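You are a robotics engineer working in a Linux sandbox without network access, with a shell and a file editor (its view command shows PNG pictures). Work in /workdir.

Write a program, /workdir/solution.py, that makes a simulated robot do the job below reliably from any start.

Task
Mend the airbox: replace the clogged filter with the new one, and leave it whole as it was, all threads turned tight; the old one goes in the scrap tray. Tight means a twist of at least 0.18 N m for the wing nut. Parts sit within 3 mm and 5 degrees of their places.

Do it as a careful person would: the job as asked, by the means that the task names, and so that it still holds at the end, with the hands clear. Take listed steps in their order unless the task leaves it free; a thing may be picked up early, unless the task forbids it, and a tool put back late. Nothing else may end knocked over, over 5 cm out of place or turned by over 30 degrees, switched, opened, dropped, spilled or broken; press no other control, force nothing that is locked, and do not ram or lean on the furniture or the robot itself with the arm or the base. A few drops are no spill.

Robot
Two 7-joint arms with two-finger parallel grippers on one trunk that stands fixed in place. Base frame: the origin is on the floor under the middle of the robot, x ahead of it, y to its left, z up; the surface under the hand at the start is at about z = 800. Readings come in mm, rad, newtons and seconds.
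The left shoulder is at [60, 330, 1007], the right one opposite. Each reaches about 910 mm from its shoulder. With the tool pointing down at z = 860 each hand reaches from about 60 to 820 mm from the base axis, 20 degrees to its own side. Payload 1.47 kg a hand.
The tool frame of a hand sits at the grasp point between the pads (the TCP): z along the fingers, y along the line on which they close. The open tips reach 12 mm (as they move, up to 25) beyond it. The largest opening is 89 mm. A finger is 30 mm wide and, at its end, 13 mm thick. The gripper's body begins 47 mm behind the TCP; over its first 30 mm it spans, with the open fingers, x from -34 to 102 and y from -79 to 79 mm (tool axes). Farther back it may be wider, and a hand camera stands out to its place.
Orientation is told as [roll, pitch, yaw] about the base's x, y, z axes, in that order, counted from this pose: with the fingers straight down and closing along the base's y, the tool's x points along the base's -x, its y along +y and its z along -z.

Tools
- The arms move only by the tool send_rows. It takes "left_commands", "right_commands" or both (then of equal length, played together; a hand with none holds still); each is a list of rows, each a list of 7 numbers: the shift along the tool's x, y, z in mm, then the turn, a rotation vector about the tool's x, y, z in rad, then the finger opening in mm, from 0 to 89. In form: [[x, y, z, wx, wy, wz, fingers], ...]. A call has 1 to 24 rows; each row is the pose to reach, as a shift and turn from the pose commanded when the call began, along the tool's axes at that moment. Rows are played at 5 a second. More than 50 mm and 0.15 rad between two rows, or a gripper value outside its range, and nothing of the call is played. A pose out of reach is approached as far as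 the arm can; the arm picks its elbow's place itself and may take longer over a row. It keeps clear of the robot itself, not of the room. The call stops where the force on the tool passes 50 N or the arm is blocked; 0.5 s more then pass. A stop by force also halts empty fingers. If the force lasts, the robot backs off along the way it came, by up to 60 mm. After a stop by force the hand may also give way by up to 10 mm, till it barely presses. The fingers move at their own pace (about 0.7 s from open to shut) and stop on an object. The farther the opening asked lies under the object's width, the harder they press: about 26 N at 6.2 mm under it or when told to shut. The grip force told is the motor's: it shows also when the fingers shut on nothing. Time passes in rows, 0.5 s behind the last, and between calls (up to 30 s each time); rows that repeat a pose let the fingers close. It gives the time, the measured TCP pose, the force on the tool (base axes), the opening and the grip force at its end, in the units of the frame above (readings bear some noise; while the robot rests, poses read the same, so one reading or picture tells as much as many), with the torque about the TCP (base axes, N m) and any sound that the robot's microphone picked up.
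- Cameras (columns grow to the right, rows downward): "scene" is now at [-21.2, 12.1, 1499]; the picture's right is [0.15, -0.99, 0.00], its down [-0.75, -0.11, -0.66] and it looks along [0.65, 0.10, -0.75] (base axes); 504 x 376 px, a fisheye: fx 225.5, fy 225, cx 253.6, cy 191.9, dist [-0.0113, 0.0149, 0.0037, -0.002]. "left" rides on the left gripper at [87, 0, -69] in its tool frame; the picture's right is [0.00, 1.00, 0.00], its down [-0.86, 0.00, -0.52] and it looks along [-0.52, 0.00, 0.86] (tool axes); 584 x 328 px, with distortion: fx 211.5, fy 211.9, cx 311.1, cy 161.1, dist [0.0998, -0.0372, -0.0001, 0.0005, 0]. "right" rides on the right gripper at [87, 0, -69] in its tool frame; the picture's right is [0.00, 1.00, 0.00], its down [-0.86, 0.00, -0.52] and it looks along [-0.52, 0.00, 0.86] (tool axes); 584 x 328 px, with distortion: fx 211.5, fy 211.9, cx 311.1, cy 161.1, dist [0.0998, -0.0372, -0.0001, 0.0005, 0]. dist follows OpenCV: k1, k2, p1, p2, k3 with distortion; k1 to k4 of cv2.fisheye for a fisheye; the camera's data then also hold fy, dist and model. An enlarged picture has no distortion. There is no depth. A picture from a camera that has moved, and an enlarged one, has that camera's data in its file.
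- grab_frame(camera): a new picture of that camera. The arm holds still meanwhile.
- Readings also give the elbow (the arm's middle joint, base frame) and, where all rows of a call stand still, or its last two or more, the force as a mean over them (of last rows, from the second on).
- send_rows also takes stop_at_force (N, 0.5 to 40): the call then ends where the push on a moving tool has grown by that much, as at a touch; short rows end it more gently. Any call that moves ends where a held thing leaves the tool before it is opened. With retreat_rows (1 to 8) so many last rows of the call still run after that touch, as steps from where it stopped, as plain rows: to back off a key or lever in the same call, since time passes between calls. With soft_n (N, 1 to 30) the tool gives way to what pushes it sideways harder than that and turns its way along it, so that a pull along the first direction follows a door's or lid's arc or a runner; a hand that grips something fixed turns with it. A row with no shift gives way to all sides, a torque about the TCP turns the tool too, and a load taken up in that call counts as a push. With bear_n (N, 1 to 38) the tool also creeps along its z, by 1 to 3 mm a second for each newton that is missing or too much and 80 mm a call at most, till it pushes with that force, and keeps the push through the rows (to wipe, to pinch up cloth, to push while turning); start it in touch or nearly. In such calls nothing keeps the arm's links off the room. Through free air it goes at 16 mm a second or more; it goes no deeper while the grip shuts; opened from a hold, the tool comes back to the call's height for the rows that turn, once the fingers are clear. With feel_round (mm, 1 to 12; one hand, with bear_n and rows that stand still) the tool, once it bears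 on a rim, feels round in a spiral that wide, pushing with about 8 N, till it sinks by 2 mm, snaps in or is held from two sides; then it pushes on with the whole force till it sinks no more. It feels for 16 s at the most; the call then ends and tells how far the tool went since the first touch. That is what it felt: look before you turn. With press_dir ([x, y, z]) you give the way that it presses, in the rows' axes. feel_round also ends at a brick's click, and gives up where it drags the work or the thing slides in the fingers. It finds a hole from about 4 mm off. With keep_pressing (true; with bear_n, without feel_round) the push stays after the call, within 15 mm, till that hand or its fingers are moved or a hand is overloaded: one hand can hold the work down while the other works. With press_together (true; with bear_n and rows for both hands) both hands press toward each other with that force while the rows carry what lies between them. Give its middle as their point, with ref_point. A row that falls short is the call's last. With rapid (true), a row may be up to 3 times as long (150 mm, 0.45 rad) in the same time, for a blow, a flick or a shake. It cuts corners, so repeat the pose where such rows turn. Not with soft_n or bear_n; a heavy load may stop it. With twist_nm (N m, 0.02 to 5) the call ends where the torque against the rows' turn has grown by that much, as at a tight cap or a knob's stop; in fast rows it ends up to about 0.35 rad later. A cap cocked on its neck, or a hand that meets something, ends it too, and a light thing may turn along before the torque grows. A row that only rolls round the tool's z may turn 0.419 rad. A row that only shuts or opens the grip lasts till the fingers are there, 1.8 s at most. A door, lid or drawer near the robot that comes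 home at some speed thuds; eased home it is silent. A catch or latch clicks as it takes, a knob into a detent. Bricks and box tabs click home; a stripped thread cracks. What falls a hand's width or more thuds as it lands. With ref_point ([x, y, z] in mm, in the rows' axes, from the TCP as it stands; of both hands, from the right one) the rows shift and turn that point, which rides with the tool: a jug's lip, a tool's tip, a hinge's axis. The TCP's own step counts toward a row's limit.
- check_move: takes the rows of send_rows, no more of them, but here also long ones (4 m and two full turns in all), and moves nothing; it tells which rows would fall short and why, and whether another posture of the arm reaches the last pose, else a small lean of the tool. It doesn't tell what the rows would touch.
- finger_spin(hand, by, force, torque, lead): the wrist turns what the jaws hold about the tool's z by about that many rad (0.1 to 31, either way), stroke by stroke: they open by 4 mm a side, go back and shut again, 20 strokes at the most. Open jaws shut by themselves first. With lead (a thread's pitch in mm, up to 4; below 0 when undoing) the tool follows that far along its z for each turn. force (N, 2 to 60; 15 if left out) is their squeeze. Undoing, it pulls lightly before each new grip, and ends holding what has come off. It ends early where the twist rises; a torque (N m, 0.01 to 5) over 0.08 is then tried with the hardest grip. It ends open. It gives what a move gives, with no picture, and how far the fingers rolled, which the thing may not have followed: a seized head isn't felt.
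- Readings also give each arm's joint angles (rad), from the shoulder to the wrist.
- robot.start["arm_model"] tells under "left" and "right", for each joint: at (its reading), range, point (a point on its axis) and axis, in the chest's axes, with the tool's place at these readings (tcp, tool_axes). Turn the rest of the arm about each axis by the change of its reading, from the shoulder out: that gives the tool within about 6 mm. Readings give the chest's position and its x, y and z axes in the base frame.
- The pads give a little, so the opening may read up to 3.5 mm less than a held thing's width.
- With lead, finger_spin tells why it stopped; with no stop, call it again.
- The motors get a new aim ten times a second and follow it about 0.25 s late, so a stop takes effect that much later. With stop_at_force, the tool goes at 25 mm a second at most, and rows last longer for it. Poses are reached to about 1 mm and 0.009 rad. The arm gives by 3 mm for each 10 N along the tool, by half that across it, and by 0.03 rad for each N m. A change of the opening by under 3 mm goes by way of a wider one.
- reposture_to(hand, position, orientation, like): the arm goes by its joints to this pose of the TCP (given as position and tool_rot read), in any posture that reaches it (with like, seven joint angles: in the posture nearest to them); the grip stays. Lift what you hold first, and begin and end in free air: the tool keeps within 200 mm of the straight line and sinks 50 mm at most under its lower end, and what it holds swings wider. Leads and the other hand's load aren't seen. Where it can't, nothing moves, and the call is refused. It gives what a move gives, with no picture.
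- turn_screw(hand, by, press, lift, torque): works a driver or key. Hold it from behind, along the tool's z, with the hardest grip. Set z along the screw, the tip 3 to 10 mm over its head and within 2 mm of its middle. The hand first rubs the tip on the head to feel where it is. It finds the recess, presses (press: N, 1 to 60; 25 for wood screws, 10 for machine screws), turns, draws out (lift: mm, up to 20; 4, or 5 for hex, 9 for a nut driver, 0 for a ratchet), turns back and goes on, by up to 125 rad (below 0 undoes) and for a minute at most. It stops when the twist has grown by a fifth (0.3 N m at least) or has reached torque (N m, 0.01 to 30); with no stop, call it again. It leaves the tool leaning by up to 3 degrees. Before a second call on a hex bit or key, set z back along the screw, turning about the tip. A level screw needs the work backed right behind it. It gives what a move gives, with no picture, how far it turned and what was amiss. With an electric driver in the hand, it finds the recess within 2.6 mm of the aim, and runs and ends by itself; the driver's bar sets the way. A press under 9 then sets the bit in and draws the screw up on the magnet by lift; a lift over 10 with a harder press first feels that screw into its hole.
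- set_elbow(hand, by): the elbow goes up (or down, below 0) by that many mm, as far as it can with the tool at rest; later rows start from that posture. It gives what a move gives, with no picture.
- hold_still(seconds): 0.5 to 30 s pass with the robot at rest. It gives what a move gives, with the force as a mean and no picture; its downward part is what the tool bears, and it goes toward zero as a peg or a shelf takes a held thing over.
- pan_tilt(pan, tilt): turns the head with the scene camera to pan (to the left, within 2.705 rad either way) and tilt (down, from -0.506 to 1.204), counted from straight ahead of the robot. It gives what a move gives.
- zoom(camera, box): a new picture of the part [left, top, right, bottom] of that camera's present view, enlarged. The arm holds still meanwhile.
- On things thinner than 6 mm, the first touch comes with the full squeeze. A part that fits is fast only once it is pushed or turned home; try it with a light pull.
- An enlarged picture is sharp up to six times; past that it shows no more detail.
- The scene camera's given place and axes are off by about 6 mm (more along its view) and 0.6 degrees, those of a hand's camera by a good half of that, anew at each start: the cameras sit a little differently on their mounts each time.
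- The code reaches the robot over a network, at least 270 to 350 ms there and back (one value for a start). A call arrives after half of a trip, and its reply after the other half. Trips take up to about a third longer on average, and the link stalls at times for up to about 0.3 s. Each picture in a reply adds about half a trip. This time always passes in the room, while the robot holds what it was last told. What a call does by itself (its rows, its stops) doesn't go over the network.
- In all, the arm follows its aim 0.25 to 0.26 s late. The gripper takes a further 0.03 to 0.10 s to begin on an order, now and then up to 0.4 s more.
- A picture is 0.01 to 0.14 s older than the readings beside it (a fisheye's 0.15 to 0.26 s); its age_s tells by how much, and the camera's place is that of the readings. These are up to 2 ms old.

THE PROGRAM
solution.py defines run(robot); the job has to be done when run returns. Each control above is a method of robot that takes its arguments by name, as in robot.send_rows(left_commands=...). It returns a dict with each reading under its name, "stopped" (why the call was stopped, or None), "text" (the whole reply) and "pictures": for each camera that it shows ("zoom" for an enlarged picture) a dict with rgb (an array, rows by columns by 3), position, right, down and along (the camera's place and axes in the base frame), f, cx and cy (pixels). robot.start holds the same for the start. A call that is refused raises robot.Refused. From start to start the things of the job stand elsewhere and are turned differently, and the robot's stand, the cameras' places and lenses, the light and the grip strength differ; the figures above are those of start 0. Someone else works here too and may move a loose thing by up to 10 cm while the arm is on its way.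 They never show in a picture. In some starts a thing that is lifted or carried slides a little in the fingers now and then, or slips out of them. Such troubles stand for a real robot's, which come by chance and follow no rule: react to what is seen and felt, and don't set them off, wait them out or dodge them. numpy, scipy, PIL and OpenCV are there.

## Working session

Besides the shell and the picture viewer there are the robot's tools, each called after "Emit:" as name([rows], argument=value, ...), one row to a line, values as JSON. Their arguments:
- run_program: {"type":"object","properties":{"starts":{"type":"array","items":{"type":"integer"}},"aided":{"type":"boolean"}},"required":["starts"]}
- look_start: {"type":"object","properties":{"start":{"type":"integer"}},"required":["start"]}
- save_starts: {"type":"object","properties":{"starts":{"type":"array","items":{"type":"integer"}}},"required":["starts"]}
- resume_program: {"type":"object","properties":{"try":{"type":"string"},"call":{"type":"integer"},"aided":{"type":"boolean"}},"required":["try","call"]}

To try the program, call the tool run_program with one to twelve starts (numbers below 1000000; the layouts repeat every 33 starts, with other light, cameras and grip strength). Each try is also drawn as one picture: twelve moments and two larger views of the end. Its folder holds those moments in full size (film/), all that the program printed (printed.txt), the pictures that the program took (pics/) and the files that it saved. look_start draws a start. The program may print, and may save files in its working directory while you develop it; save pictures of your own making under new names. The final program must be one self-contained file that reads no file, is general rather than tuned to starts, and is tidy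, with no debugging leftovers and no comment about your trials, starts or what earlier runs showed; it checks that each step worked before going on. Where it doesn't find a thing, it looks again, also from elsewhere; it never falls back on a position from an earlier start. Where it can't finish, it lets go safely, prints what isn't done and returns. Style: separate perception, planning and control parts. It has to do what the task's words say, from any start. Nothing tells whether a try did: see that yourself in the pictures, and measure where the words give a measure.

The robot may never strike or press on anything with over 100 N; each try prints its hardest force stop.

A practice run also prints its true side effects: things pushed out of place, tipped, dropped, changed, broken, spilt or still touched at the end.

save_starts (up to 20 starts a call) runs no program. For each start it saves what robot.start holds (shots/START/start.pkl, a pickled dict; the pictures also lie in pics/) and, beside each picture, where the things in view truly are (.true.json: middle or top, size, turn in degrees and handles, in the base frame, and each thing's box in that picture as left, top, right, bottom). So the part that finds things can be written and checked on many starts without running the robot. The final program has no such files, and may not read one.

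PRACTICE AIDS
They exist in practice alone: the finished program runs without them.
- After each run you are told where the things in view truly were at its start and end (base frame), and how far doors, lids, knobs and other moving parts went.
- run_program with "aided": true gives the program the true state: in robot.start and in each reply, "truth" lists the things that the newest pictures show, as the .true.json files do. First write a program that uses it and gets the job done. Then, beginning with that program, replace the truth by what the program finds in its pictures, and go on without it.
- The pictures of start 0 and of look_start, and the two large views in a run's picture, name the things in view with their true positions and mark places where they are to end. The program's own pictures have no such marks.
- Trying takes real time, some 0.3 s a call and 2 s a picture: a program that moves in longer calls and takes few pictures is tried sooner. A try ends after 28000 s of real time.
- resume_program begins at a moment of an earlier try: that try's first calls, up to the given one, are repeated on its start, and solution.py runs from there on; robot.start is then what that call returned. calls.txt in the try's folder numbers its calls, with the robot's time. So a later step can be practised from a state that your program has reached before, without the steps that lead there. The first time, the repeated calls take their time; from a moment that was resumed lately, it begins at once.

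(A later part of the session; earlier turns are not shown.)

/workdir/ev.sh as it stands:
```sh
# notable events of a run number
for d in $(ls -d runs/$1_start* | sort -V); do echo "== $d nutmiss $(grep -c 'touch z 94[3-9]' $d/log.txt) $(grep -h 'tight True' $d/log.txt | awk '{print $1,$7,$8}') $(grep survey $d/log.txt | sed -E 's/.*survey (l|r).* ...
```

```bash
cd /workdir; for s in 1 8 11; do echo "== $s"; grep -E "MESS|EXC|TOOK|PUT|find |REFUSED|  ! |None|END|ALLDONE|ARM" runs/027_start$s/log.txt | awk '$1>115' | sed -E 's/ F \[.*//; s/ +/ /g; s/; the commanded pose is now the measured one//; s/@[0-9]+//' | cut -c1-150; done
```

```text
== 1
119 270.3 PUT wing nut [544.6 -123.6 800.0 y-43 t0.0] TRUE[544 -123 800 y136 t0]
130 291.9 TOOK wing nut g3 tilt 50 wind 1.6 stretch 0.95 open 37.0
137 307.8 PUT wing nut [649.1 48.5 806.7 y-44 t63.0] TRUE[662 65 795 y144 t122]
140 313.7 MESS wing nut TRUE[662 65 795 y144 t122]
149 355.2 find wing nut [658.1 58.2 811.0 y144 t121.7] TRUE[662 65 795 y144 t122]
158 401.2 TOOK wing nut g4 tilt 120 wind 1.3 stretch 0.91 open 36.8
165 418.4 PUT wing nut [679.7 99.4 807.5 y120 t90.0] TRUE[687 105 796 y121 t90]
175 461.0 find wing nut [678.8 100.0 807.8 y121 t91.8] TRUE[687 105 796 y121 t90]
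184 494.4 TOOK wing nut g4 tilt 90 wind 0.9 stretch 0.93 open 36.7
191 516.5 PUT wing nut [414.4 -21.5 804.0 y36 t31.5] TRUE[418 -19 800 y34 t0]
201 535.3 find wing nut [417.2 -18.5 800.0 y33 t0.0] TRUE[418 -19 800 y34 t0]
210 568.1 TOOK cover g0 tilt 30 wind 0.0 stretch 0.61 open 36.9
219 588.6 PUT cover [623.9 -118.2 839.0 y-120 t68.8] TRUE[588 -122 789 y95 t90]
222 596.1 MESS cover TRUE[588 -122 789 y95 t90]
231 637.4 find cover [628.2 -118.5 842.2 y-1 t90.4] TRUE[588 -122 789 y95 t90]
240 658.8 measure cover None 0.00 guess [626.2 -119.4 841.7 y-1 t90.4] TRUE[588 -122 789 y95 t90]
241 661.6 TOOK cover g1 tilt 60 wind -2.3 stretch 0.79 open 36.9
249 681.2 PUT cover [709.1 81.2 800.0 y-1 t0.0] TRUE[709 82 800 y-110 t0]
260 697.9 TOOK clogged filter g0 tilt 40 wind 0.0 stretch 0.55 open 55.3
269 718.0 PUT clogged filter [688.9 -73.8 826.1 y-119 t68.8] TRUE[648 -75 795 y93 t90]
272 725.2 MESS clogged filter TRUE[648 -75 795 y93 t90]
281 759.3 find clogged filter [677.3 -72.6 828.3 y17 t90.2] TRUE[648 -75 795 y93 t90]
290 775.4 TOOK clogged filter g1 tilt 100 wind 0.6 stretch 0.95 open 55.4
299 795.5 PUT clogged filter [410.3 -132.6 832.0 y173 t90.0] TRUE[411 -162 802 y-7 t90]
309 814.4 find clogged filter [414.2 -133.7 832.0 y-95 t89.5] TRUE[411 -162 802 y-7 t90]
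318 832.7 TOOK new filter g0 tilt 30 wind 0.0 stretch 0.57 open 55.7
326 851.3 PUT new filter [713.0 -60.8 826.1 y-125 t68.8] TRUE[676 -76 797 y-71 t90]
329 858.6 MESS new filter TRUE[676 -76 797 y-71 t90]
338 877.0 find new filter [704.3 -66.4 828.4 y23 t90.4] TRUE[676 -76 797 y-71 t90]
347 897.4 TOOK new filter g0 tilt 50 wind -2.2 stretch 0.87 open 55.4
356 915.5 PUT new filter [544.6 21.4 830.0 y-37 t0.0] TRUE[544 22 830 y136 t0]
368 933.0 TOOK cover g0 tilt 10 wind -0.2 stretch 0.91 open 36.8
378 950.7 PUT cover [544.6 21.4 831.0 y0 t0.0] TRUE[544 22 831 y-108 t0]
390 970.8 TOOK wing nut g0 tilt 0 wind -1.8 stretch 0.66 open 14.6
400 989.7 PUT wing nut [544.6 21.4 914.0 y-146 t0.0] TRUE[544 21 914 y-147 t0]
402 990.8 ALLDONE
404 995.7 END cpu 424 ['TRUE[544 21 914 y-147 t0]', 'TRUE[544 22 831 y-108 t0]@404', 'TRUE[544 22 830 y136 t0]@404', 'TRUE[411 -162 802 y-7 t90]@401',
== 8
119 262.4 PUT wing nut [702.9 34.4 800.0 y-25 t0.0] TRUE[704 34 800 y155 t0]
121 263.4 MESS none wing nut
130 281.4 TOOK cover g0 tilt 30 wind -0.0 stretch 0.63 open 36.7
139 301.0 PUT cover [717.4 -61.9 838.9 y-119 t68.8] TRUE[685 -54 798 y89 t90]
142 308.2 MESS cover TRUE[685 -54 798 y89 t90]
151 350.3 find cover [724.4 -54.6 841.8 y-68 t90.0] TRUE[685 -54 798 y89 t90]
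160 366.6 TOOK cover g1 tilt 80 wind 0.6 stretch 0.91 open 36.8
167 383.1 PUT cover [722.5 -75.7 867.0 y-88 t126.1] TRUE[720 -53 790 y4 t108]
170 388.9 MESS cover TRUE[718 6 799 y13 t178]
179 430.6 find cover [717.7 4.5 877.5 y-180 t178.2] TRUE[718 6 799 y13 t178]
188 468.2 TOOK cover g2 tilt 130 wind 2.6 stretch 0.80 open 83.2
196 487.8 PUT cover [626.4 -72.2 841.7 y20 t90.0] TRUE[638 -109 791 y-161 t90]
221 585.7 find cover [624.9 -71.9 841.9 y117 t90.1] TRUE[638 -109 791 y-161 t90]
231 609.8 TOOK cover g2 tilt 90 wind -0.6 stretch 0.93 open 83.6
238 624.6 PUT cover [660.9 -101.1 821.8 y-37 t31.5] TRUE[666 -105 800 y-114 t0]
248 637.3 find cover [665.9 -104.6 800.0 y-0 t0.0] TRUE[666 -105 800 y-114 t0]
257 652.5 TOOK clogged filter g0 tilt 40 wind -0.0 stretch 0.57 open 55.8
266 672.1 PUT clogged filter [669.4 190.4 826.1 y-162 t68.8] TRUE[638 215 793 y50 t90]
269 679.7 MESS clogged filter TRUE[638 215 793 y50 t90]
278 717.1 find clogged filter [615.9 234.0 828.0 y-41 t89.4] TRUE[638 215 793 y50 t90]
288 734.6 TOOK clogged filter g1 tilt 90 wind -0.5 stretch 0.82 open 54.9
297 754.9 PUT clogged filter [485.5 -95.1 832.0 y148 t90.0] TRUE[468 -119 795 y-32 t90]
316 795.8 find clogged filter [483.8 -94.8 832.4 y50 t90.5] TRUE[468 -119 795 y-32 t90]
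325 816.7 TOOK new filter g0 tilt 40 wind -0.0 stretch 0.70 open 55.3
332 833.4 PUT new filter [732.7 123.6 826.0 y-94 t68.8] TRUE[710 91 798 y140 t90]
335 839.5 MESS new filter TRUE[710 91 798 y140 t90]
344 871.8 find new filter [728.8 113.1 828.3 y53 t90.3] TRUE[710 91 798 y140 t90]
354 894.2 ! send_rows ['left hand out of reach, approached as far as the arm can: row 1 (row 1: the arm is stretched; short by 3.0 mm and 0.105 rad)']
356 897.2 EXC take Astray the fingers didn't close on the new filter
357 898.4 ! send_rows ['left hand out of reach, approached as far as the arm can: row 2 (row 2: the arm is stretched; short by 13.0 mm and 0.0 rad)']
366 931.5 find new filter [735.8 40.9 828.7 y-46 t90.8] TRUE[713 59 791 y51 t90]
375 948.8 TOOK new filter g1 tilt 60 wind -0.3 stretch 0.76 open 55.4
376 951.5 ! send_rows stopped in row 10 (left hand): the held thing left the tool 
376 951.5 EXC put Astray the new filter slipped out of the fingers
385 963.3 find new filter [686.3 79.8 800.0 y0 t0.0] TRUE[686 79 800 y11 t0]
394 977.6 TOOK new filter g0 tilt 0 wind -0.1 stretch 0.93 open 55.1
403 992.2 PUT new filter [579.7 56.1 830.0 y0 t0.0] TRUE[580 56 830 y11 t0]
414 1006.2 TOOK cover g0 tilt 20 wind 0.4 stretch 0.93 open 36.4
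424 1022.7 PUT cover [579.7 56.1 831.0 y0 t0.0] TRUE[580 56 831 y-114 t0]
430 1028.3 measure wing nut None 0.02 guess [703.9 34.1 800.0 y-25 t0.0] TRUE[662 50 796 y-36 t90]
430 1028.3 EXC take Astray the wing nut isn't where it was
439 1069.7 find wing nut [667.2 57.8 807.5 y-36 t90.3] TRUE[662 50 796 y-36 t90]
448 1093.4 TOOK wing nut g5 tilt 90 wind 0.2 stretch 0.92 open 14.2
454 1109.0 PUT wing nut [651.2 153.4 807.5 y80 t90.0] TRUE[664 151 796 y126 t90]
464 1152.9 find wing nut [656.6 147.0 807.7 y126 t91.5] TRUE[664 151 796 y126 t90]
473 1174.3 TOOK wing nut g4 tilt 90 wind 0.9 stretch 0.87 open 37.0
480 1190.1 PUT wing nut [681.2 183.5 803.9 y67 t31.5] TRUE[681 183 800 y68 t0]
490 1204.8 find wing nut [681.8 183.5 800.0 y68 t0.0] TRUE[681 183 800 y68 t0]
500 1225.7 TOOK wing nut g0 tilt 0 wind 1.4 stretch 0.87 open 15.0
545 1289.2 PUT wing nut [579.7 56.1 914.0 y-113 t0.0] TRUE[580 57 914 y-113 t0]
547 1290.2 ALLDONE
549 1295.9 END cpu 552 ['TRUE[580 57 914 y-113 t0]', 'TRUE[580 56 831 y-114 t0]@549', 'TRUE[580 56 830 y11 t0]@549', 'TRUE[468 -119 795 y-32 t90]@486'
== 11
119 267.8 PUT wing nut [497.9 49.2 799.9 y-33 t0.0] TRUE[498 49 800 y147 t0]
131 288.4 EXC take Astray the fingers didn't close on the wing nut
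133 292.7 MESS wing nut TRUE[497 48 800 y149 t0]
142 307.5 find wing nut [497.6 47.3 799.9 y149 t0.0] TRUE[497 48 800 y149 t0]
142 307.5 MESS none wing nut
151 336.7 TOOK cover g0 tilt 30 wind -0.1 stretch 0.65 open 36.4
159 355.1 PUT cover [789.0 172.1 838.9 y-66 t68.8] TRUE[768 141 790 y146 t90]
162 361.5 MESS cover TRUE[768 141 790 y146 t90]
171 402.9 find cover [789.2 173.4 842.1 y46 t90.3] TRUE[768 141 790 y146 t90]
179 423.0 measure cover None 0.14 guess [789.6 173.8 842.4 y46 t90.4] TRUE[768 141 790 y146 t90]
180 427.1 TOOK cover g1 tilt 80 wind -1.8 stretch 0.89 open 37.0
187 445.4 PUT cover [750.5 43.3 812.3 y-24 t17.2] TRUE[768 37 800 y-129 t0]
197 459.2 find cover [768.4 37.0 799.9 y-0 t0.0] TRUE[768 37 800 y-129 t0]
206 478.0 TOOK clogged filter g0 tilt 40 wind -0.1 stretch 0.59 open 55.5
214 496.9 PUT clogged filter [670.1 -9.0 826.0 y-94 t68.8] TRUE[634 -29 794 y119 t90]
217 503.8 MESS clogged filter TRUE[634 -29 794 y119 t90]
226 546.3 find clogged filter [659.2 -14.1 828.6 y36 t90.6] TRUE[634 -29 794 y119 t90]
245 593.7 TOOK clogged filter g1 tilt 90 wind -2.1 stretch 0.95 open 55.1
255 620.7 PUT clogged filter [551.6 -53.0 831.9 y121 t90.0] TRUE[526 -66 796 y-59 t90]
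265 663.4 find clogged filter [550.4 -51.3 832.2 y44 t90.2] TRUE[526 -66 796 y-59 t90]
274 685.9 TOOK new filter g0 tilt 10 wind 2.5 stretch 0.82 open 55.8
282 705.5 PUT new filter [793.1 114.9 826.0 y-137 t68.8] TRUE[754 127 790 y63 t90]
285 711.1 MESS new filter TRUE[754 127 790 y63 t90]
294 739.7 find new filter [780.4 114.0 828.8 y-22 t90.8] TRUE[754 127 790 y63 t90]
303 756.7 TOOK new filter g1 tilt 60 wind -0.2 stretch 0.78 open 55.6
323 789.6 PUT new filter [615.4 91.9 829.9 y8 t0.0] TRUE[615 93 830 y-25 t0]
334 807.2 TOOK cover g0 tilt 30 wind -0.1 stretch 0.89 open 36.3
344 823.6 PUT cover [615.4 91.9 830.9 y0 t0.0] TRUE[615 92 831 y-129 t0]
355 840.0 TOOK wing nut g0 tilt 0 wind 0.0 stretch 0.69 open 15.0
374 867.7 PUT wing nut [615.4 91.9 913.9 y149 t0.0] TRUE[615 92 914 y149 t0]
376 868.8 ALLDONE
378 873.8 END cpu 325 ['TRUE[615 92 914 y149 t0]', 'TRUE[615 92 831 y-129 t0]@378', 'TRUE[615 93 830 y-25 t0]@378', 'TRUE[526 -66 796 y-59 t90]@349', 
```

```bash
cd /workdir && for s in 14 15 20; do echo "== $s"; grep -E "MESS|EXC|TOOK|find |REFUSED|  ! |None|END|ALLDONE|ARM" runs/027_start$s/log.txt | awk '$1>115' | sed -E 's/ F \[.*//; s/ +/ /g; s/; the commanded pose is now the measured one//; s/@[0-9]+//' | cut -c1-130; done
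```

```text
== 14
121 265.3 MESS none wing nut
130 285.4 TOOK cover g0 tilt 40 wind -0.6 stretch 0.64 open 36.6
141 311.0 MESS cover TRUE[685 -130 783 y142 t90]
150 352.4 find cover [709.6 -99.0 842.0 y37 t90.2] TRUE[685 -130 783 y142 t90]
150 352.4 MESS none cover
160 386.5 TOOK cover g1 tilt 60 wind -2.5 stretch 0.69 open 37.0
178 419.4 find cover [621.4 -193.6 800.0 y0 t0.0] TRUE[621 -194 800 y-117 t0]
187 438.7 TOOK clogged filter g0 tilt 40 wind -0.0 stretch 0.60 open 55.7
198 464.4 MESS clogged filter TRUE[716 -1 794 y169 t90]
207 505.3 find clogged filter [721.2 27.9 828.0 y-167 t90.0] TRUE[716 -1 794 y169 t90]
216 532.3 TOOK clogged filter g1 tilt 60 wind -2.2 stretch 0.89 open 55.5
236 576.9 TOOK new filter g0 tilt 40 wind -0.1 stretch 0.84 open 55.3
237 579.3 ! send_rows stopped in row 8 (right hand): the held thing left the tool 
237 579.3 EXC put Astray the new filter slipped out of the fingers
239 583.1 MESS new filter TRUE[676 102 800 y-36 t0]
248 594.6 find new filter [675.0 103.1 800.0 y0 t0.0] TRUE[676 102 800 y-36 t0]
257 611.8 TOOK new filter g0 tilt 20 wind -0.1 stretch 0.93 open 55.2
278 646.3 TOOK cover g0 tilt 0 wind -0.2 stretch 0.80 open 36.4
299 682.1 TOOK wing nut g0 tilt 10 wind -0.0 stretch 0.91 open 14.7
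310 696.8 ALLDONE
312 701.0 END cpu 256 ['TRUE[580 -14 914 y-159 t0]', 'TRUE[580 -14 831 y-117 t0]@312', 'TRUE[580 -14 830 y-36 t0]@312', 'TRUE[454 
== 15
132 286.3 TOOK wing nut g1 tilt 0 wind 2.6 stretch 0.57 open 14.8
142 308.6 MESS wing nut TRUE[735 -55 800 y92 t0]
151 324.7 find wing nut [735.4 -54.2 800.0 y92 t0.0] TRUE[735 -55 800 y92 t0]
151 324.7 MESS none wing nut
160 353.9 TOOK cover g0 tilt 30 wind -0.5 stretch 0.69 open 36.2
171 378.4 MESS cover TRUE[676 106 783 y-174 t90]
220 582.8 find cover [671.9 144.7 842.1 y99 t90.4] TRUE[676 106 783 y-174 t90]
228 604.7 measure cover None 0.31 guess [671.2 144.9 842.5 y99 t90.4] TRUE[676 106 783 y-174 t90]
229 608.4 TOOK cover g1 tilt 80 wind -2.0 stretch 0.90 open 36.4
246 638.9 find cover [678.0 -167.6 800.0 y-0 t0.0] TRUE[678 -168 800 y166 t0]
255 654.1 TOOK clogged filter g0 tilt 40 wind -0.0 stretch 0.60 open 55.4
266 679.0 MESS clogged filter TRUE[618 109 794 y55 t90]
275 719.0 find clogged filter [596.0 125.5 828.0 y-6 t89.8] TRUE[618 109 794 y55 t90]
284 739.5 ! send_rows ['right hand out of reach, approached as far as the arm can: row 18 (row 18: the arm is stretched; short by 
286 742.3 EXC take Astray the fingers didn't close on the clogged filter
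287 743.6 ! send_rows ['right hand out of reach, approached as far as the arm can: row 1 (row 1: the arm is stretched; short by 9.
296 786.8 find clogged filter [642.3 101.3 828.0 y-20 t90.0] TRUE[648 131 789 y-8 t90]
304 800.0 measure clogged filter None 0.35 guess [652.1 159.3 827.7 y172 t90.0] TRUE[648 131 789 y-8 t90]
305 802.9 TOOK clogged filter g1 tilt 70 wind 0.8 stretch 0.93 open 55.6
339 905.3 find clogged filter [528.5 -130.6 832.8 y58 t90.8] TRUE[514 -156 793 y-28 t90]
348 924.3 TOOK new filter g0 tilt 60 wind 0.3 stretch 0.77 open 55.3
359 948.9 MESS new filter TRUE[679 -74 789 y-12 t90]
368 984.1 find new filter [685.2 -45.0 828.7 y81 t90.7] TRUE[679 -74 789 y-12 t90]
379 1010.8 EXC take Astray the fingers didn't close on the new filter
388 1046.3 find new filter [691.1 -71.6 828.0 y113 t89.7] TRUE[673 -48 790 y34 t90]
397 1066.6 TOOK new filter g1 tilt 90 wind -1.4 stretch 0.94 open 55.2
414 1094.9 find new filter [657.1 70.2 800.0 y-0 t0.0] TRUE[656 70 800 y123 t0]
418 1100.8 measure new filter None 0.00 guess [657.1 70.2 800.0 y-0 t0.0] TRUE[723 33 800 y135 t0]
418 1100.8 EXC take Astray the new filter isn't where it was
427 1114.0 find new filter [723.2 32.9 800.0 y-0 t0.0] TRUE[723 33 800 y135 t0]
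437 1128.7 TOOK new filter g0 tilt 20 wind 0.0 stretch 0.93 open 55.5
457 1157.9 TOOK cover g0 tilt 0 wind -0.3 stretch 0.89 open 36.5
479 1190.6 TOOK wing nut g3 tilt 20 wind -0.4 stretch 0.90 open 37.0
490 1205.1 ALLDONE
492 1209.0 END cpu 527 ['TRUE[580 -14 914 y123 t0]', 'TRUE[580 -15 831 y166 t0]@492', 'TRUE[580 -13 830 y135 t0]@492', 'TRUE[514 -
== 20
134 295.7 TOOK wing nut g3 tilt 50 wind 1.6 stretch 0.96 open 36.9
145 324.2 MESS wing nut TRUE[708 -13 796 y-42 t90]
154 365.6 find wing nut [714.0 -4.9 807.5 y-42 t89.3] TRUE[708 -13 796 y-42 t90]
164 402.1 EXC take Astray the fingers didn't close on the wing nut
173 443.2 find wing nut [710.7 -2.9 807.5 y-50 t87.0] TRUE[704 -9 796 y-50 t90]
184 485.1 EXC take Astray the fingers didn't close on the wing nut
193 526.2 find wing nut [701.1 -4.1 811.3 y-53 t123.4] TRUE[696 -8 795 y-53 t122]
202 569.5 TOOK wing nut g5 tilt 114 wind 0.3 stretch 0.93 open 36.8
218 627.0 find wing nut [425.1 -123.8 812.1 y-131 t121.1] TRUE[418 -121 795 y-131 t122]
227 659.6 TOOK wing nut g4 tilt 120 wind 1.9 stretch 0.52 open 36.9
245 720.7 find wing nut [669.3 -72.6 807.6 y80 t90.3] TRUE[679 -75 796 y81 t90]
255 746.5 TOOK wing nut g4 tilt 90 wind -0.5 stretch 0.93 open 36.8
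272 778.8 find wing nut [695.9 -108.1 800.0 y150 t0.0] TRUE[696 -110 800 y150 t0]
281 801.2 TOOK cover g0 tilt 30 wind -0.0 stretch 0.59 open 37.1
292 824.9 MESS cover TRUE[623 44 789 y-159 t90]
301 860.1 find cover [609.6 80.2 841.9 y130 t90.1] TRUE[623 44 789 y-159 t90]
309 879.0 measure cover None 0.02 guess [610.9 78.6 841.6 y126 t90.1] TRUE[623 44 789 y-159 t90]
310 882.0 TOOK cover g1 tilt 70 wind -1.7 stretch 0.91 open 36.7
327 910.2 find cover [611.4 -199.1 800.0 y-0 t0.0] TRUE[611 -199 800 y-174 t0]
336 925.9 TOOK clogged filter g0 tilt 40 wind -0.0 stretch 0.52 open 56.0
347 950.4 MESS clogged filter TRUE[702 -63 794 y-170 t90]
356 984.6 find clogged filter [696.4 -34.3 828.8 y104 t90.7] TRUE[702 -63 794 y-170 t90]
365 1001.8 TOOK clogged filter g0 tilt 60 wind 1.2 stretch 0.95 open 55.1
370 1010.8 measure scrap tray None 0.15 guess [468.9 -262.1 800.0 y39 t0.0] TRUE[468 -263 800 y-141 t0]
372 1014.7 measure scrap tray None 0.19 guess [468.9 -262.1 800.0 y39 t0.0] TRUE[468 -263 800 y-141 t0]
389 1047.4 TOOK new filter g0 tilt 50 wind -0.1 stretch 0.82 open 55.6
399 1070.1 MESS new filter TRUE[683 -38 789 y-125 t90]
408 1096.1 find new filter [707.6 -54.5 828.4 y-32 t90.3] TRUE[683 -38 789 y-125 t90]
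418 1115.9 TOOK new filter g1 tilt 60 wind 2.7 stretch 0.77 open 56.9
484 1207.8 TOOK cover g0 tilt 0 wind 0.0 stretch 0.78 open 36.6
505 1240.8 TOOK wing nut g0 tilt 0 wind -0.9 stretch 0.93 open 15.0
516 1255.4 ALLDONE
518 1260.1 END cpu 614 ['TRUE[544 -49 914 y150 t0]', 'TRUE[545 -50 831 y-174 t0]@518', 'TRUE[544 -50 830 y89 t0]@518', 'TRUE[469 -
```

```bash
cd /workdir && f(){ awk -v a=$2 -v b=$3 '$1>=a && $1<=b' runs/027_start$1/log.txt | sed -E 's/ +/ /g; s/@[0-9]+//' | cut -c1-190; echo; }; f 8 344 357; f 8 500 545;  f 15 171 220; f 15 275 287; f 15 368 380; f 20 154 185
```

```text
344 871.8 pin new filter [728.8 113.1 827.8 y53 t90.3] 0.78 guess [730.2 113.1 831.9 y49 t90.5] TRUE[710 91 798 y140 t90]
344 871.8 find new filter [728.8 113.1 828.3 y53 t90.3] TRUE[710 91 798 y140 t90]
348 878.0 measure new filter [728.0 113.2 828.3 y53 t90.3] 0.85 guess [728.8 113.1 828.3 y53 t90.3] TRUE[710 91 798 y140 t90]
352 885.3 measure new filter [690.8 67.9 829.2 y-127 t90.3] 0.83 guess [728.0 113.2 828.3 y53 t90.3] TRUE[710 91 798 y140 t90]
353 893.1 JUMP new filter [710.0, 91.0, 828.0] -> [714.0, 58.0, 828.0] tilt 90
353 893.1 JUMP wing nut [705.0, 37.0, 809.0] -> [703.0, 28.0, 809.0] tilt 0
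354 894.2 ! send_rows ['left hand out of reach, approached as far as the arm can: row 1 (row 1: the arm is stretched; short by 3.0 mm and 0.105 rad)']
356 897.2 EXC take Astray the fingers didn't close on the new filter
357 898.4 ! send_rows ['left hand out of reach, approached as far as the arm can: row 2 (row 2: the arm is stretched; short by 13.0 mm and 0.0 rad)']

500 1225.7 TOOK wing nut g0 tilt 0 wind 1.4 stretch 0.87 open 15.0 F [-0.9 0.4 -0.4] q [0.302, 0.721, -0.093, 1.422, 0.072, 1.002, 1.37]
503 1233.2 in_hand wing nut d [-0.45 0.08 -0.53] rot [ -0.03 0.04 -11.95] [579.8 56.5 939.5 y-101 t0.1] 0.69 open 15.0 TRUE[579 54 940 y-101 t0]
507 1240.0 touch z 946.7 of 942.9 F [-0.1 0.9 0.6] TRUE[580 54 921 y-113 t0]
509 1241.0 in_hand wing nut d [ 0. -0. -0.] rot [0. 0. 0.] [579.8 55.4 927.0 y-113 t0.2] 0.63 open 15.0 TRUE[579 54 928 y-113 t0]
512 1246.5 touch z 947.0 of 942.9 F [0.6 0.3 0.5] TRUE[581 54 921 y-113 t0]
514 1247.5 in_hand wing nut d [ 0. -0. -0.] rot [0. 0. 0.] [582.7 54.3 927.0 y-113 t0.0] 0.62 open 15.0 TRUE[580 54 927 y-113 t0]
517 1253.0 touch z 946.0 of 942.9 F [-1. 0. 0.5] TRUE[578 54 921 y-113 t0]
519 1254.0 in_hand wing nut d [ 0. -0. -0.] rot [0. 0. 0.] [578.3 56.0 927.0 y-113 t0.2] 0.65 open 15.0 TRUE[578 54 929 y-113 t0]
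522 1259.6 touch z 947.1 of 942.9 F [-0.2 -0.4 0. ] TRUE[580 53 921 y-113 t0]
524 1260.6 in_hand wing nut d [ 0. -0. -0.] rot [0. 0. 0.] [580.3 54.7 927.0 y-113 t0.0] 0.61 open 15.0 TRUE[579 53 928 y-113 t0]
527 1266.1 touch z 945.4 of 942.9 F [-0.7 0.3 -0.4] TRUE[580 56 920 y-113 t0]
529 1267.1 in_hand wing nut d [ 0. -0. -0.] rot [0. 0. 0.] [580.3 57.3 927.0 y-113 t0.1] 0.63 open 15.0 TRUE[579 56 928 y-113 t0]
532 1272.5 touch z 947.3 of 942.9 F [ 1.5 -0.4 0.8] TRUE[578 53 921 y-113 t0]
534 1273.4 in_hand wing nut d [ 0. -0. -0.] rot [0. 0. 0.] [578.6 54.5 927.0 y-113 t0.1] 0.64 open 15.0 TRUE[578 53 927 y-113 t0]
537 1278.9 touch z 947.0 of 942.9 F [-0.5 -0.1 0.4] TRUE[582 54 921 y-113 t0]
539 1279.9 in_hand wing nut d [ 0. -0. -0.] rot [0. 0. 0.] [582.8 55.5 927.0 y-113 t0.0] 0.64 open 15.0 TRUE[582 54 927 y-113 t0]
543 1286.7 touch z 940.5 of 935.4 F [-0.2 -0.7 0.1] TRUE[580 57 914 y-113 t0]
545 1289.2 PUT wing nut [579.7 56.1 914.0 y-113 t0.0] TRUE[580 57 914 y-113 t0]

171 378.4 MESS cover TRUE[676 106 783 y-174 t90]
180 421.0 pin cover [685.5 213.3 870.8 y133 t135.8] 0.15 guess [690.2 216.9 870.5 y132 t138.8] TRUE[676 106 783 y-174 t90]
186 432.5 pin cover [674.7 111.6 865.7 y180 t171.4] 0.17 guess [676.4 108.0 871.8 y180 t171.7] TRUE[676 106 783 y-174 t90]
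195 476.9 pin cover [664.2 168.6 845.3 y-46 t91.5] 0.17 guess [662.9 171.1 840.7 y135 t87.4] TRUE[676 106 783 y-174 t90]
201 488.1 pin cover [693.7 108.4 868.8 y-1 t147.1] 0.19 guess [696.3 109.9 867.3 y-1 t143.0] TRUE[676 106 783 y-174 t90]
211 538.3 pin cover [635.1 91.0 853.9 y-171 t94.4] 0.15 guess [637.0 92.5 846.8 y5 t87.6] TRUE[676 106 783 y-174 t90]
220 582.8 pin cover [671.9 144.7 842.4 y99 t90.4] 0.64 guess [671.6 146.5 847.5 y96 t91.2] TRUE[676 106 783 y-174 t90]
220 582.8 find cover [671.9 144.7 842.1 y99 t90.4] TRUE[676 106 783 y-174 t90]

275 719.0 pin clogged filter [596.0 125.5 828.7 y-6 t89.8] 0.62 guess [596.8 124.8 824.6 y-35 t88.6] TRUE[618 109 794 y55 t90]
275 719.0 find clogged filter [596.0 125.5 828.0 y-6 t89.8] TRUE[618 109 794 y55 t90]
279 725.9 measure clogged filter [594.4 125.9 827.5 y-0 t89.8] 0.71 guess [596.0 125.5 828.0 y-6 t89.8] TRUE[618 109 794 y55 t90]
283 733.5 measure clogged filter [641.0 92.1 828.6 y176 t89.8] 0.66 guess [594.4 125.9 827.5 y-0 t89.8] TRUE[618 109 794 y55 t90]
284 739.5 JUMP clogged filter [618.0, 109.0, 828.0] -> [644.0, 125.0, 828.0] tilt 90
284 739.5 ! send_rows ['right hand out of reach, approached as far as the arm can: row 18 (row 18: the arm is stretched; short by 3.0 mm and 0.157 rad)']
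285 740.9 JUMP clogged filter [644.0, 125.0, 828.0] -> [648.0, 131.0, 828.0] tilt 90
286 742.3 EXC take Astray the fingers didn't close on the clogged filter
287 743.6 ! send_rows ['right hand out of reach, approached as far as the arm can: row 1 (row 1: the arm is stretched; short by 9.0 mm and 0.0 rad)']

368 984.1 pin new filter [685.2 -45.0 827.0 y81 t90.7] 0.80 guess [688.1 -43.3 826.0 y78 t91.2] TRUE[679 -74 789 y-12 t90]
368 984.1 find new filter [685.2 -45.0 828.7 y81 t90.7] TRUE[679 -74 789 y-12 t90]
372 995.4 measure new filter [684.9 -44.0 828.4 y81 t90.6] 0.77 guess [685.2 -45.0 828.7 y81 t90.7] TRUE[679 -74 789 y-12 t90]
376 1002.3 measure new filter [672.4 -103.0 828.9 y-99 t90.6] 0.82 guess [684.9 -44.0 828.4 y81 t90.6] TRUE[679 -74 789 y-12 t90]
377 1006.9 JUMP new filter [679.0, -74.0, 828.0] -> [669.0, -66.0, 828.0] tilt 92
378 1008.5 JUMP new filter [669.0, -66.0, 828.0] -> [669.0, -60.0, 831.0] tilt 94
379 1010.8 JUMP new filter [669.0, -60.0, 831.0] -> [670.0, -51.0, 828.0] tilt 90
379 1010.8 EXC take Astray the fingers didn't close on the new filter

154 365.6 pin wing nut [714.0 -4.9 810.3 y-42 t89.3] 0.71 guess [713.5 -3.8 810.0 y-42 t91.6] TRUE[708 -13 796 y-42 t90]
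154 365.6 find wing nut [714.0 -4.9 807.5 y-42 t89.3] TRUE[708 -13 796 y-42 t90]
158 388.9 measure wing nut [713.5 -5.5 807.5 y-43 t89.3] 0.74 guess [714.0 -4.9 807.5 y-42 t89.3] TRUE[708 -13 796 y-42 t90]
162 396.5 measure wing nut [713.0 -5.0 807.7 y-43 t89.3] 0.72 guess [713.5 -5.5 807.5 y-43 t89.3] TRUE[708 -13 796 y-42 t90]
163 400.6 JUMP wing nut [708.0, -13.0, 807.0] -> [711.0, -13.0, 815.0] tilt 92
164 402.1 JUMP wing nut [711.0, -13.0, 815.0] -> [704.0, -9.0, 807.0] tilt 90
164 402.1 EXC take Astray the fingers didn't close on the wing nut
173 443.2 pin wing nut [710.7 -2.9 802.1 y-50 t87.0] 0.45 guess [711.7 -0.8 809.7 y-50 t91.9] TRUE[704 -9 796 y-50 t90]
173 443.2 find wing nut [710.7 -2.9 807.5 y-50 t87.0] TRUE[704 -9 796 y-50 t90]
177 470.8 measure wing nut [710.6 -1.1 807.5 y-51 t87.0] 0.69 guess [710.7 -2.9 807.5 y-50 t87.0] TRUE[704 -9 796 y-50 t90]
181 478.7 measure wing nut [709.6 -2.5 807.7 y-51 t87.0] 0.66 guess [710.6 -1.1 807.5 y-51 t87.0] TRUE[704 -9 796 y-50 t90]
183 483.7 JUMP wing nut [704.0, -9.0, 807.0] -> [707.0, -9.0, 815.0] tilt 91
184 485.1 JUMP wing nut [707.0, -9.0, 815.0] -> [696.0, -8.0, 806.0] tilt 122
184 485.1 EXC take Astray the fingers didn't close on the wing nut
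```

```bash
cd /workdir && f(){ awk -v a=$2 -v b=$3 '$1>=a && $1<=b' runs/027_start$1/log.txt | sed -E 's/ +/ /g; s/@[0-9]+//' | cut -c1-190; echo; }; f 20 408 475; f 8 196 221; f 11 226 245; f 15 305 339; sed -n '350,358p' runs/027_start8/calls.txt | cut -c1-300
```

```text
408 1096.1 pin new filter [707.6 -54.5 827.7 y-32 t90.3] 0.78 guess [711.0 -54.9 830.3 y-34 t91.0] TRUE[683 -38 789 y-125 t90]
408 1096.1 find new filter [707.6 -54.5 828.4 y-32 t90.3] TRUE[683 -38 789 y-125 t90]
412 1103.4 measure new filter [706.2 -55.0 828.4 y-32 t90.3] 0.87 guess [707.6 -54.5 828.4 y-32 t90.3] TRUE[683 -38 789 y-125 t90]
416 1110.7 measure new filter [659.4 -22.1 829.5 y148 t90.3] 0.85 guess [706.2 -55.0 828.4 y-32 t90.3] TRUE[683 -38 789 y-125 t90]
417 1114.5 JUMP new filter [683.0, -38.0, 828.0] -> [700.0, -32.0, 828.0] tilt 90
418 1115.9 JUMP new filter [700.0, -32.0, 828.0] -> [708.0, -28.0, 828.0] tilt 90
418 1115.9 TOOK new filter g1 tilt 60 wind 2.7 stretch 0.77 open 56.9 F [0.8 0.7 1.5] q [0.01, 0.709, 0.576, 1.695, -1.148, 0.578, -1.897]
421 1123.5 in_hand new filter d [-7.86 -0.24 9.9 ] rot [-0.07 3.78 -0. ] [548.5 -47.5 927.3 y21 t3.8] 0.62 open 56.6 TRUE[544 -47 923 y89 t7]
425 1130.9 touch z 910.9 of 902.2 F [-0.4 0.1 0.3] TRUE[542 -48 837 y89 t8]
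427 1131.9 in_hand new filter d [-0. -0. 0.] rot [0. 0. 0.] [543.3 -50.2 847.1 y21 t0.2] 0.59 open 56.6 TRUE[542 -48 842 y89 t8]
430 1137.3 touch z 911.7 of 902.2 F [-0.4 0.1 1. ] TRUE[543 -47 837 y88 t8]
432 1138.3 in_hand new filter d [-0. -0. 0.] rot [0. 0. 0.] [545.0 -48.6 847.1 y21 t0.4] 0.61 open 56.6 TRUE[543 -48 841 y88 t8]
435 1143.3 touch z 909.9 of 902.2 F [1.5 0.4 0.7] TRUE[541 -47 837 y88 t8]
437 1144.3 in_hand new filter d [-0. -0. 0.] rot [0. 0. 0.] [543.3 -48.1 847.0 y21 t0.1] 0.55 open 56.6 TRUE[541 -47 843 y88 t8]
440 1149.4 touch z 911.1 of 902.2 F [-0.4 -0.2 0.3] TRUE[542 -49 837 y88 t7]
442 1150.4 in_hand new filter d [-0. -0. 0.] rot [0. 0. 0.] [543.9 -49.0 847.0 y21 t0.1] 0.58 open 56.6 TRUE[542 -49 842 y88 t7]
445 1155.7 touch z 910.4 of 902.2 F [0.1 0.1 0.4] TRUE[542 -46 838 y88 t7]
447 1156.7 in_hand new filter d [-0. -0. 0.] rot [0. 0. 0.] [544.9 -48.5 847.0 y21 t0.1] 0.61 open 56.6 TRUE[543 -47 844 y88 t7]
450 1161.6 touch z 910.5 of 902.2 F [0.3 0.1 0.4] TRUE[541 -49 838 y88 t7]
452 1162.6 in_hand new filter d [-0. -0. 0.] rot [0. 0. 0.] [542.6 -50.4 847.0 y21 t0.0] 0.57 open 56.0 TRUE[541 -49 845 y88 t6]
455 1168.3 touch z 905.9 of 902.2 F [0.1 0. 0.3] TRUE[546 -49 834 y89 t4]
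457 1169.4 in_hand new filter d [-0. -0. 0.] rot [0. 0. 0.] [546.8 -50.4 847.0 y21 t0.1] 0.61 open 55.6 TRUE[546 -48 844 y89 t4]
460 1174.4 touch z 909.5 of 902.2 F [0.3 0.4 0.4] TRUE[543 -46 838 y89 t5]
462 1175.4 in_hand new filter d [-0. -0. 0.] rot [0. 0. 0.] [544.8 -47.0 847.0 y21 t0.1] 0.64 open 55.6 TRUE[543 -46 845 y89 t5]
465 1180.7 touch z 910.5 of 902.2 F [ 0.1 -0.6 0.6] TRUE[541 -48 838 y89 t5]
467 1181.7 in_hand new filter d [-0. -0. 0.] rot [0. 0. 0.] [542.4 -48.1 847.0 y21 t0.1] 0.58 open 55.6 TRUE[540 -48 844 y89 t5]
471 1188.8 touch z 900.9 of 894.2 F [1.6 0.8 0. ] TRUE[544 -51 830 y89 t3]
473 1191.4 PUT new filter [544.3 -49.4 830.0 y21 t0.0] TRUE[544 -50 830 y89 t0]
475 1192.4 measure new filter [544.2 -48.7 831.2 y21 t0.8] 0.86 guess [544.3 -49.4 830.0 y21 t0.0] TRUE[544 -50 830 y89 t0]

196 487.8 PUT cover [626.4 -72.2 841.7 y20 t90.0] TRUE[638 -109 791 y-161 t90]
206 530.7 pin cover [509.8 -55.9 843.3 y57 t87.5] 0.21 guess [510.5 -52.3 844.3 y-121 t93.8] TRUE[638 -109 791 y-161 t90]
212 541.3 pin cover [505.9 -41.2 846.5 y47 t87.2] 0.08 guess [506.8 -43.4 846.3 y48 t87.8] TRUE[638 -109 791 y-161 t90]
221 585.7 pin cover [624.9 -71.9 842.5 y117 t90.1] 0.73 guess [625.6 -70.1 844.7 y105 t90.5] TRUE[638 -109 791 y-161 t90]
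221 585.7 find cover [624.9 -71.9 841.9 y117 t90.1] TRUE[638 -109 791 y-161 t90]

226 546.3 pin clogged filter [659.2 -14.1 827.0 y36 t90.6] 0.66 guess [655.2 -6.0 825.8 y-155 t88.6] TRUE[634 -29 794 y119 t90]
226 546.3 find clogged filter [659.2 -14.1 828.6 y36 t90.6] TRUE[634 -29 794 y119 t90]
230 557.6 measure clogged filter [659.8 -14.9 827.2 y37 t89.4] 0.68 guess [608.3 -41.9 827.9 y-144 t89.4] TRUE[634 -29 794 y119 t90]
235 569.7 measure clogged filter [608.5 -42.6 827.7 y-143 t89.4] 0.68 guess [659.8 -14.9 827.9 y37 t89.4] TRUE[634 -29 794 y119 t90]
240 581.5 measure clogged filter [609.0 -42.5 827.5 y-143 t89.4] 0.65 guess [608.5 -42.6 827.9 y-143 t89.4] TRUE[634 -29 794 y119 t90]
244 589.4 measure clogged filter [609.6 -42.3 827.5 y-142 t89.5] 0.71 guess [609.0 -42.5 827.5 y-143 t89.4] TRUE[634 -29 794 y119 t90]
245 593.7 TOOK clogged filter g1 tilt 90 wind -2.1 stretch 0.95 open 55.1 F [ 0.9 -0.1 1.3] q [0.321, 0.946, 0.396, 1.045, -0.351, 1.206, -1.95]

305 802.9 TOOK clogged filter g1 tilt 70 wind 0.8 stretch 0.93 open 55.6 F [-0.1 -0.1 0.1] q [0.386, 0.906, 0.3, 1.199, 0.044, 0.829, -0.906]
307 807.6 in_hand clogged filter d [-3.3 0.04 3.76] rot [-0. -4.72 0. ] [524.8 -134.1 913.3 y63 t85.3] 0.57 open 55.6 TRUE[511 -156 879 y-28 t90]
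309 809.6 measure scrap tray [513.3 -158.3 800.0 y56 t0.0] 0.72 guess [512.0 -158.1 800.0 y56 t0.0] TRUE[511 -158 800 y-124 t0]
312 820.2 touch z 839.2 of 832.2 F [-0.5 0. 0.3] TRUE[514 -156 793 y-32 t85]
314 823.0 PUT clogged filter [525.6 -132.5 832.0 y152 t90.0] TRUE[514 -156 793 y-28 t90]
324 857.9 pin clogged filter [593.2 -47.8 858.1 y0 t4.3] 0.00 guess [601.6 -73.5 885.8 y117 t83.9] TRUE[514 -156 793 y-28 t90]
330 867.6 pin clogged filter [572.0 -44.4 878.5 y-10 t51.1] 0.01 guess [569.6 -41.5 880.5 y-10 t49.8] TRUE[514 -156 793 y-28 t90]
339 905.3 pin clogged filter [528.5 -130.6 832.4 y58 t90.8] 0.51 guess [527.1 -130.8 825.0 y36 t90.0] TRUE[514 -156 793 y-28 t90]
339 905.3 find clogged filter [528.5 -130.6 832.8 y58 t90.8] TRUE[514 -156 793 y-28 t90]

350 884.3 s send_rows
351 885.3 s send_rows
352 885.6 s zoom
353 893.1 s send_rows
354 894.2 s send_rows
355 895.6 s send_rows
356 897.2 s send_rows
357 898.4 s send_rows
358 901.3 s reposture_to
```

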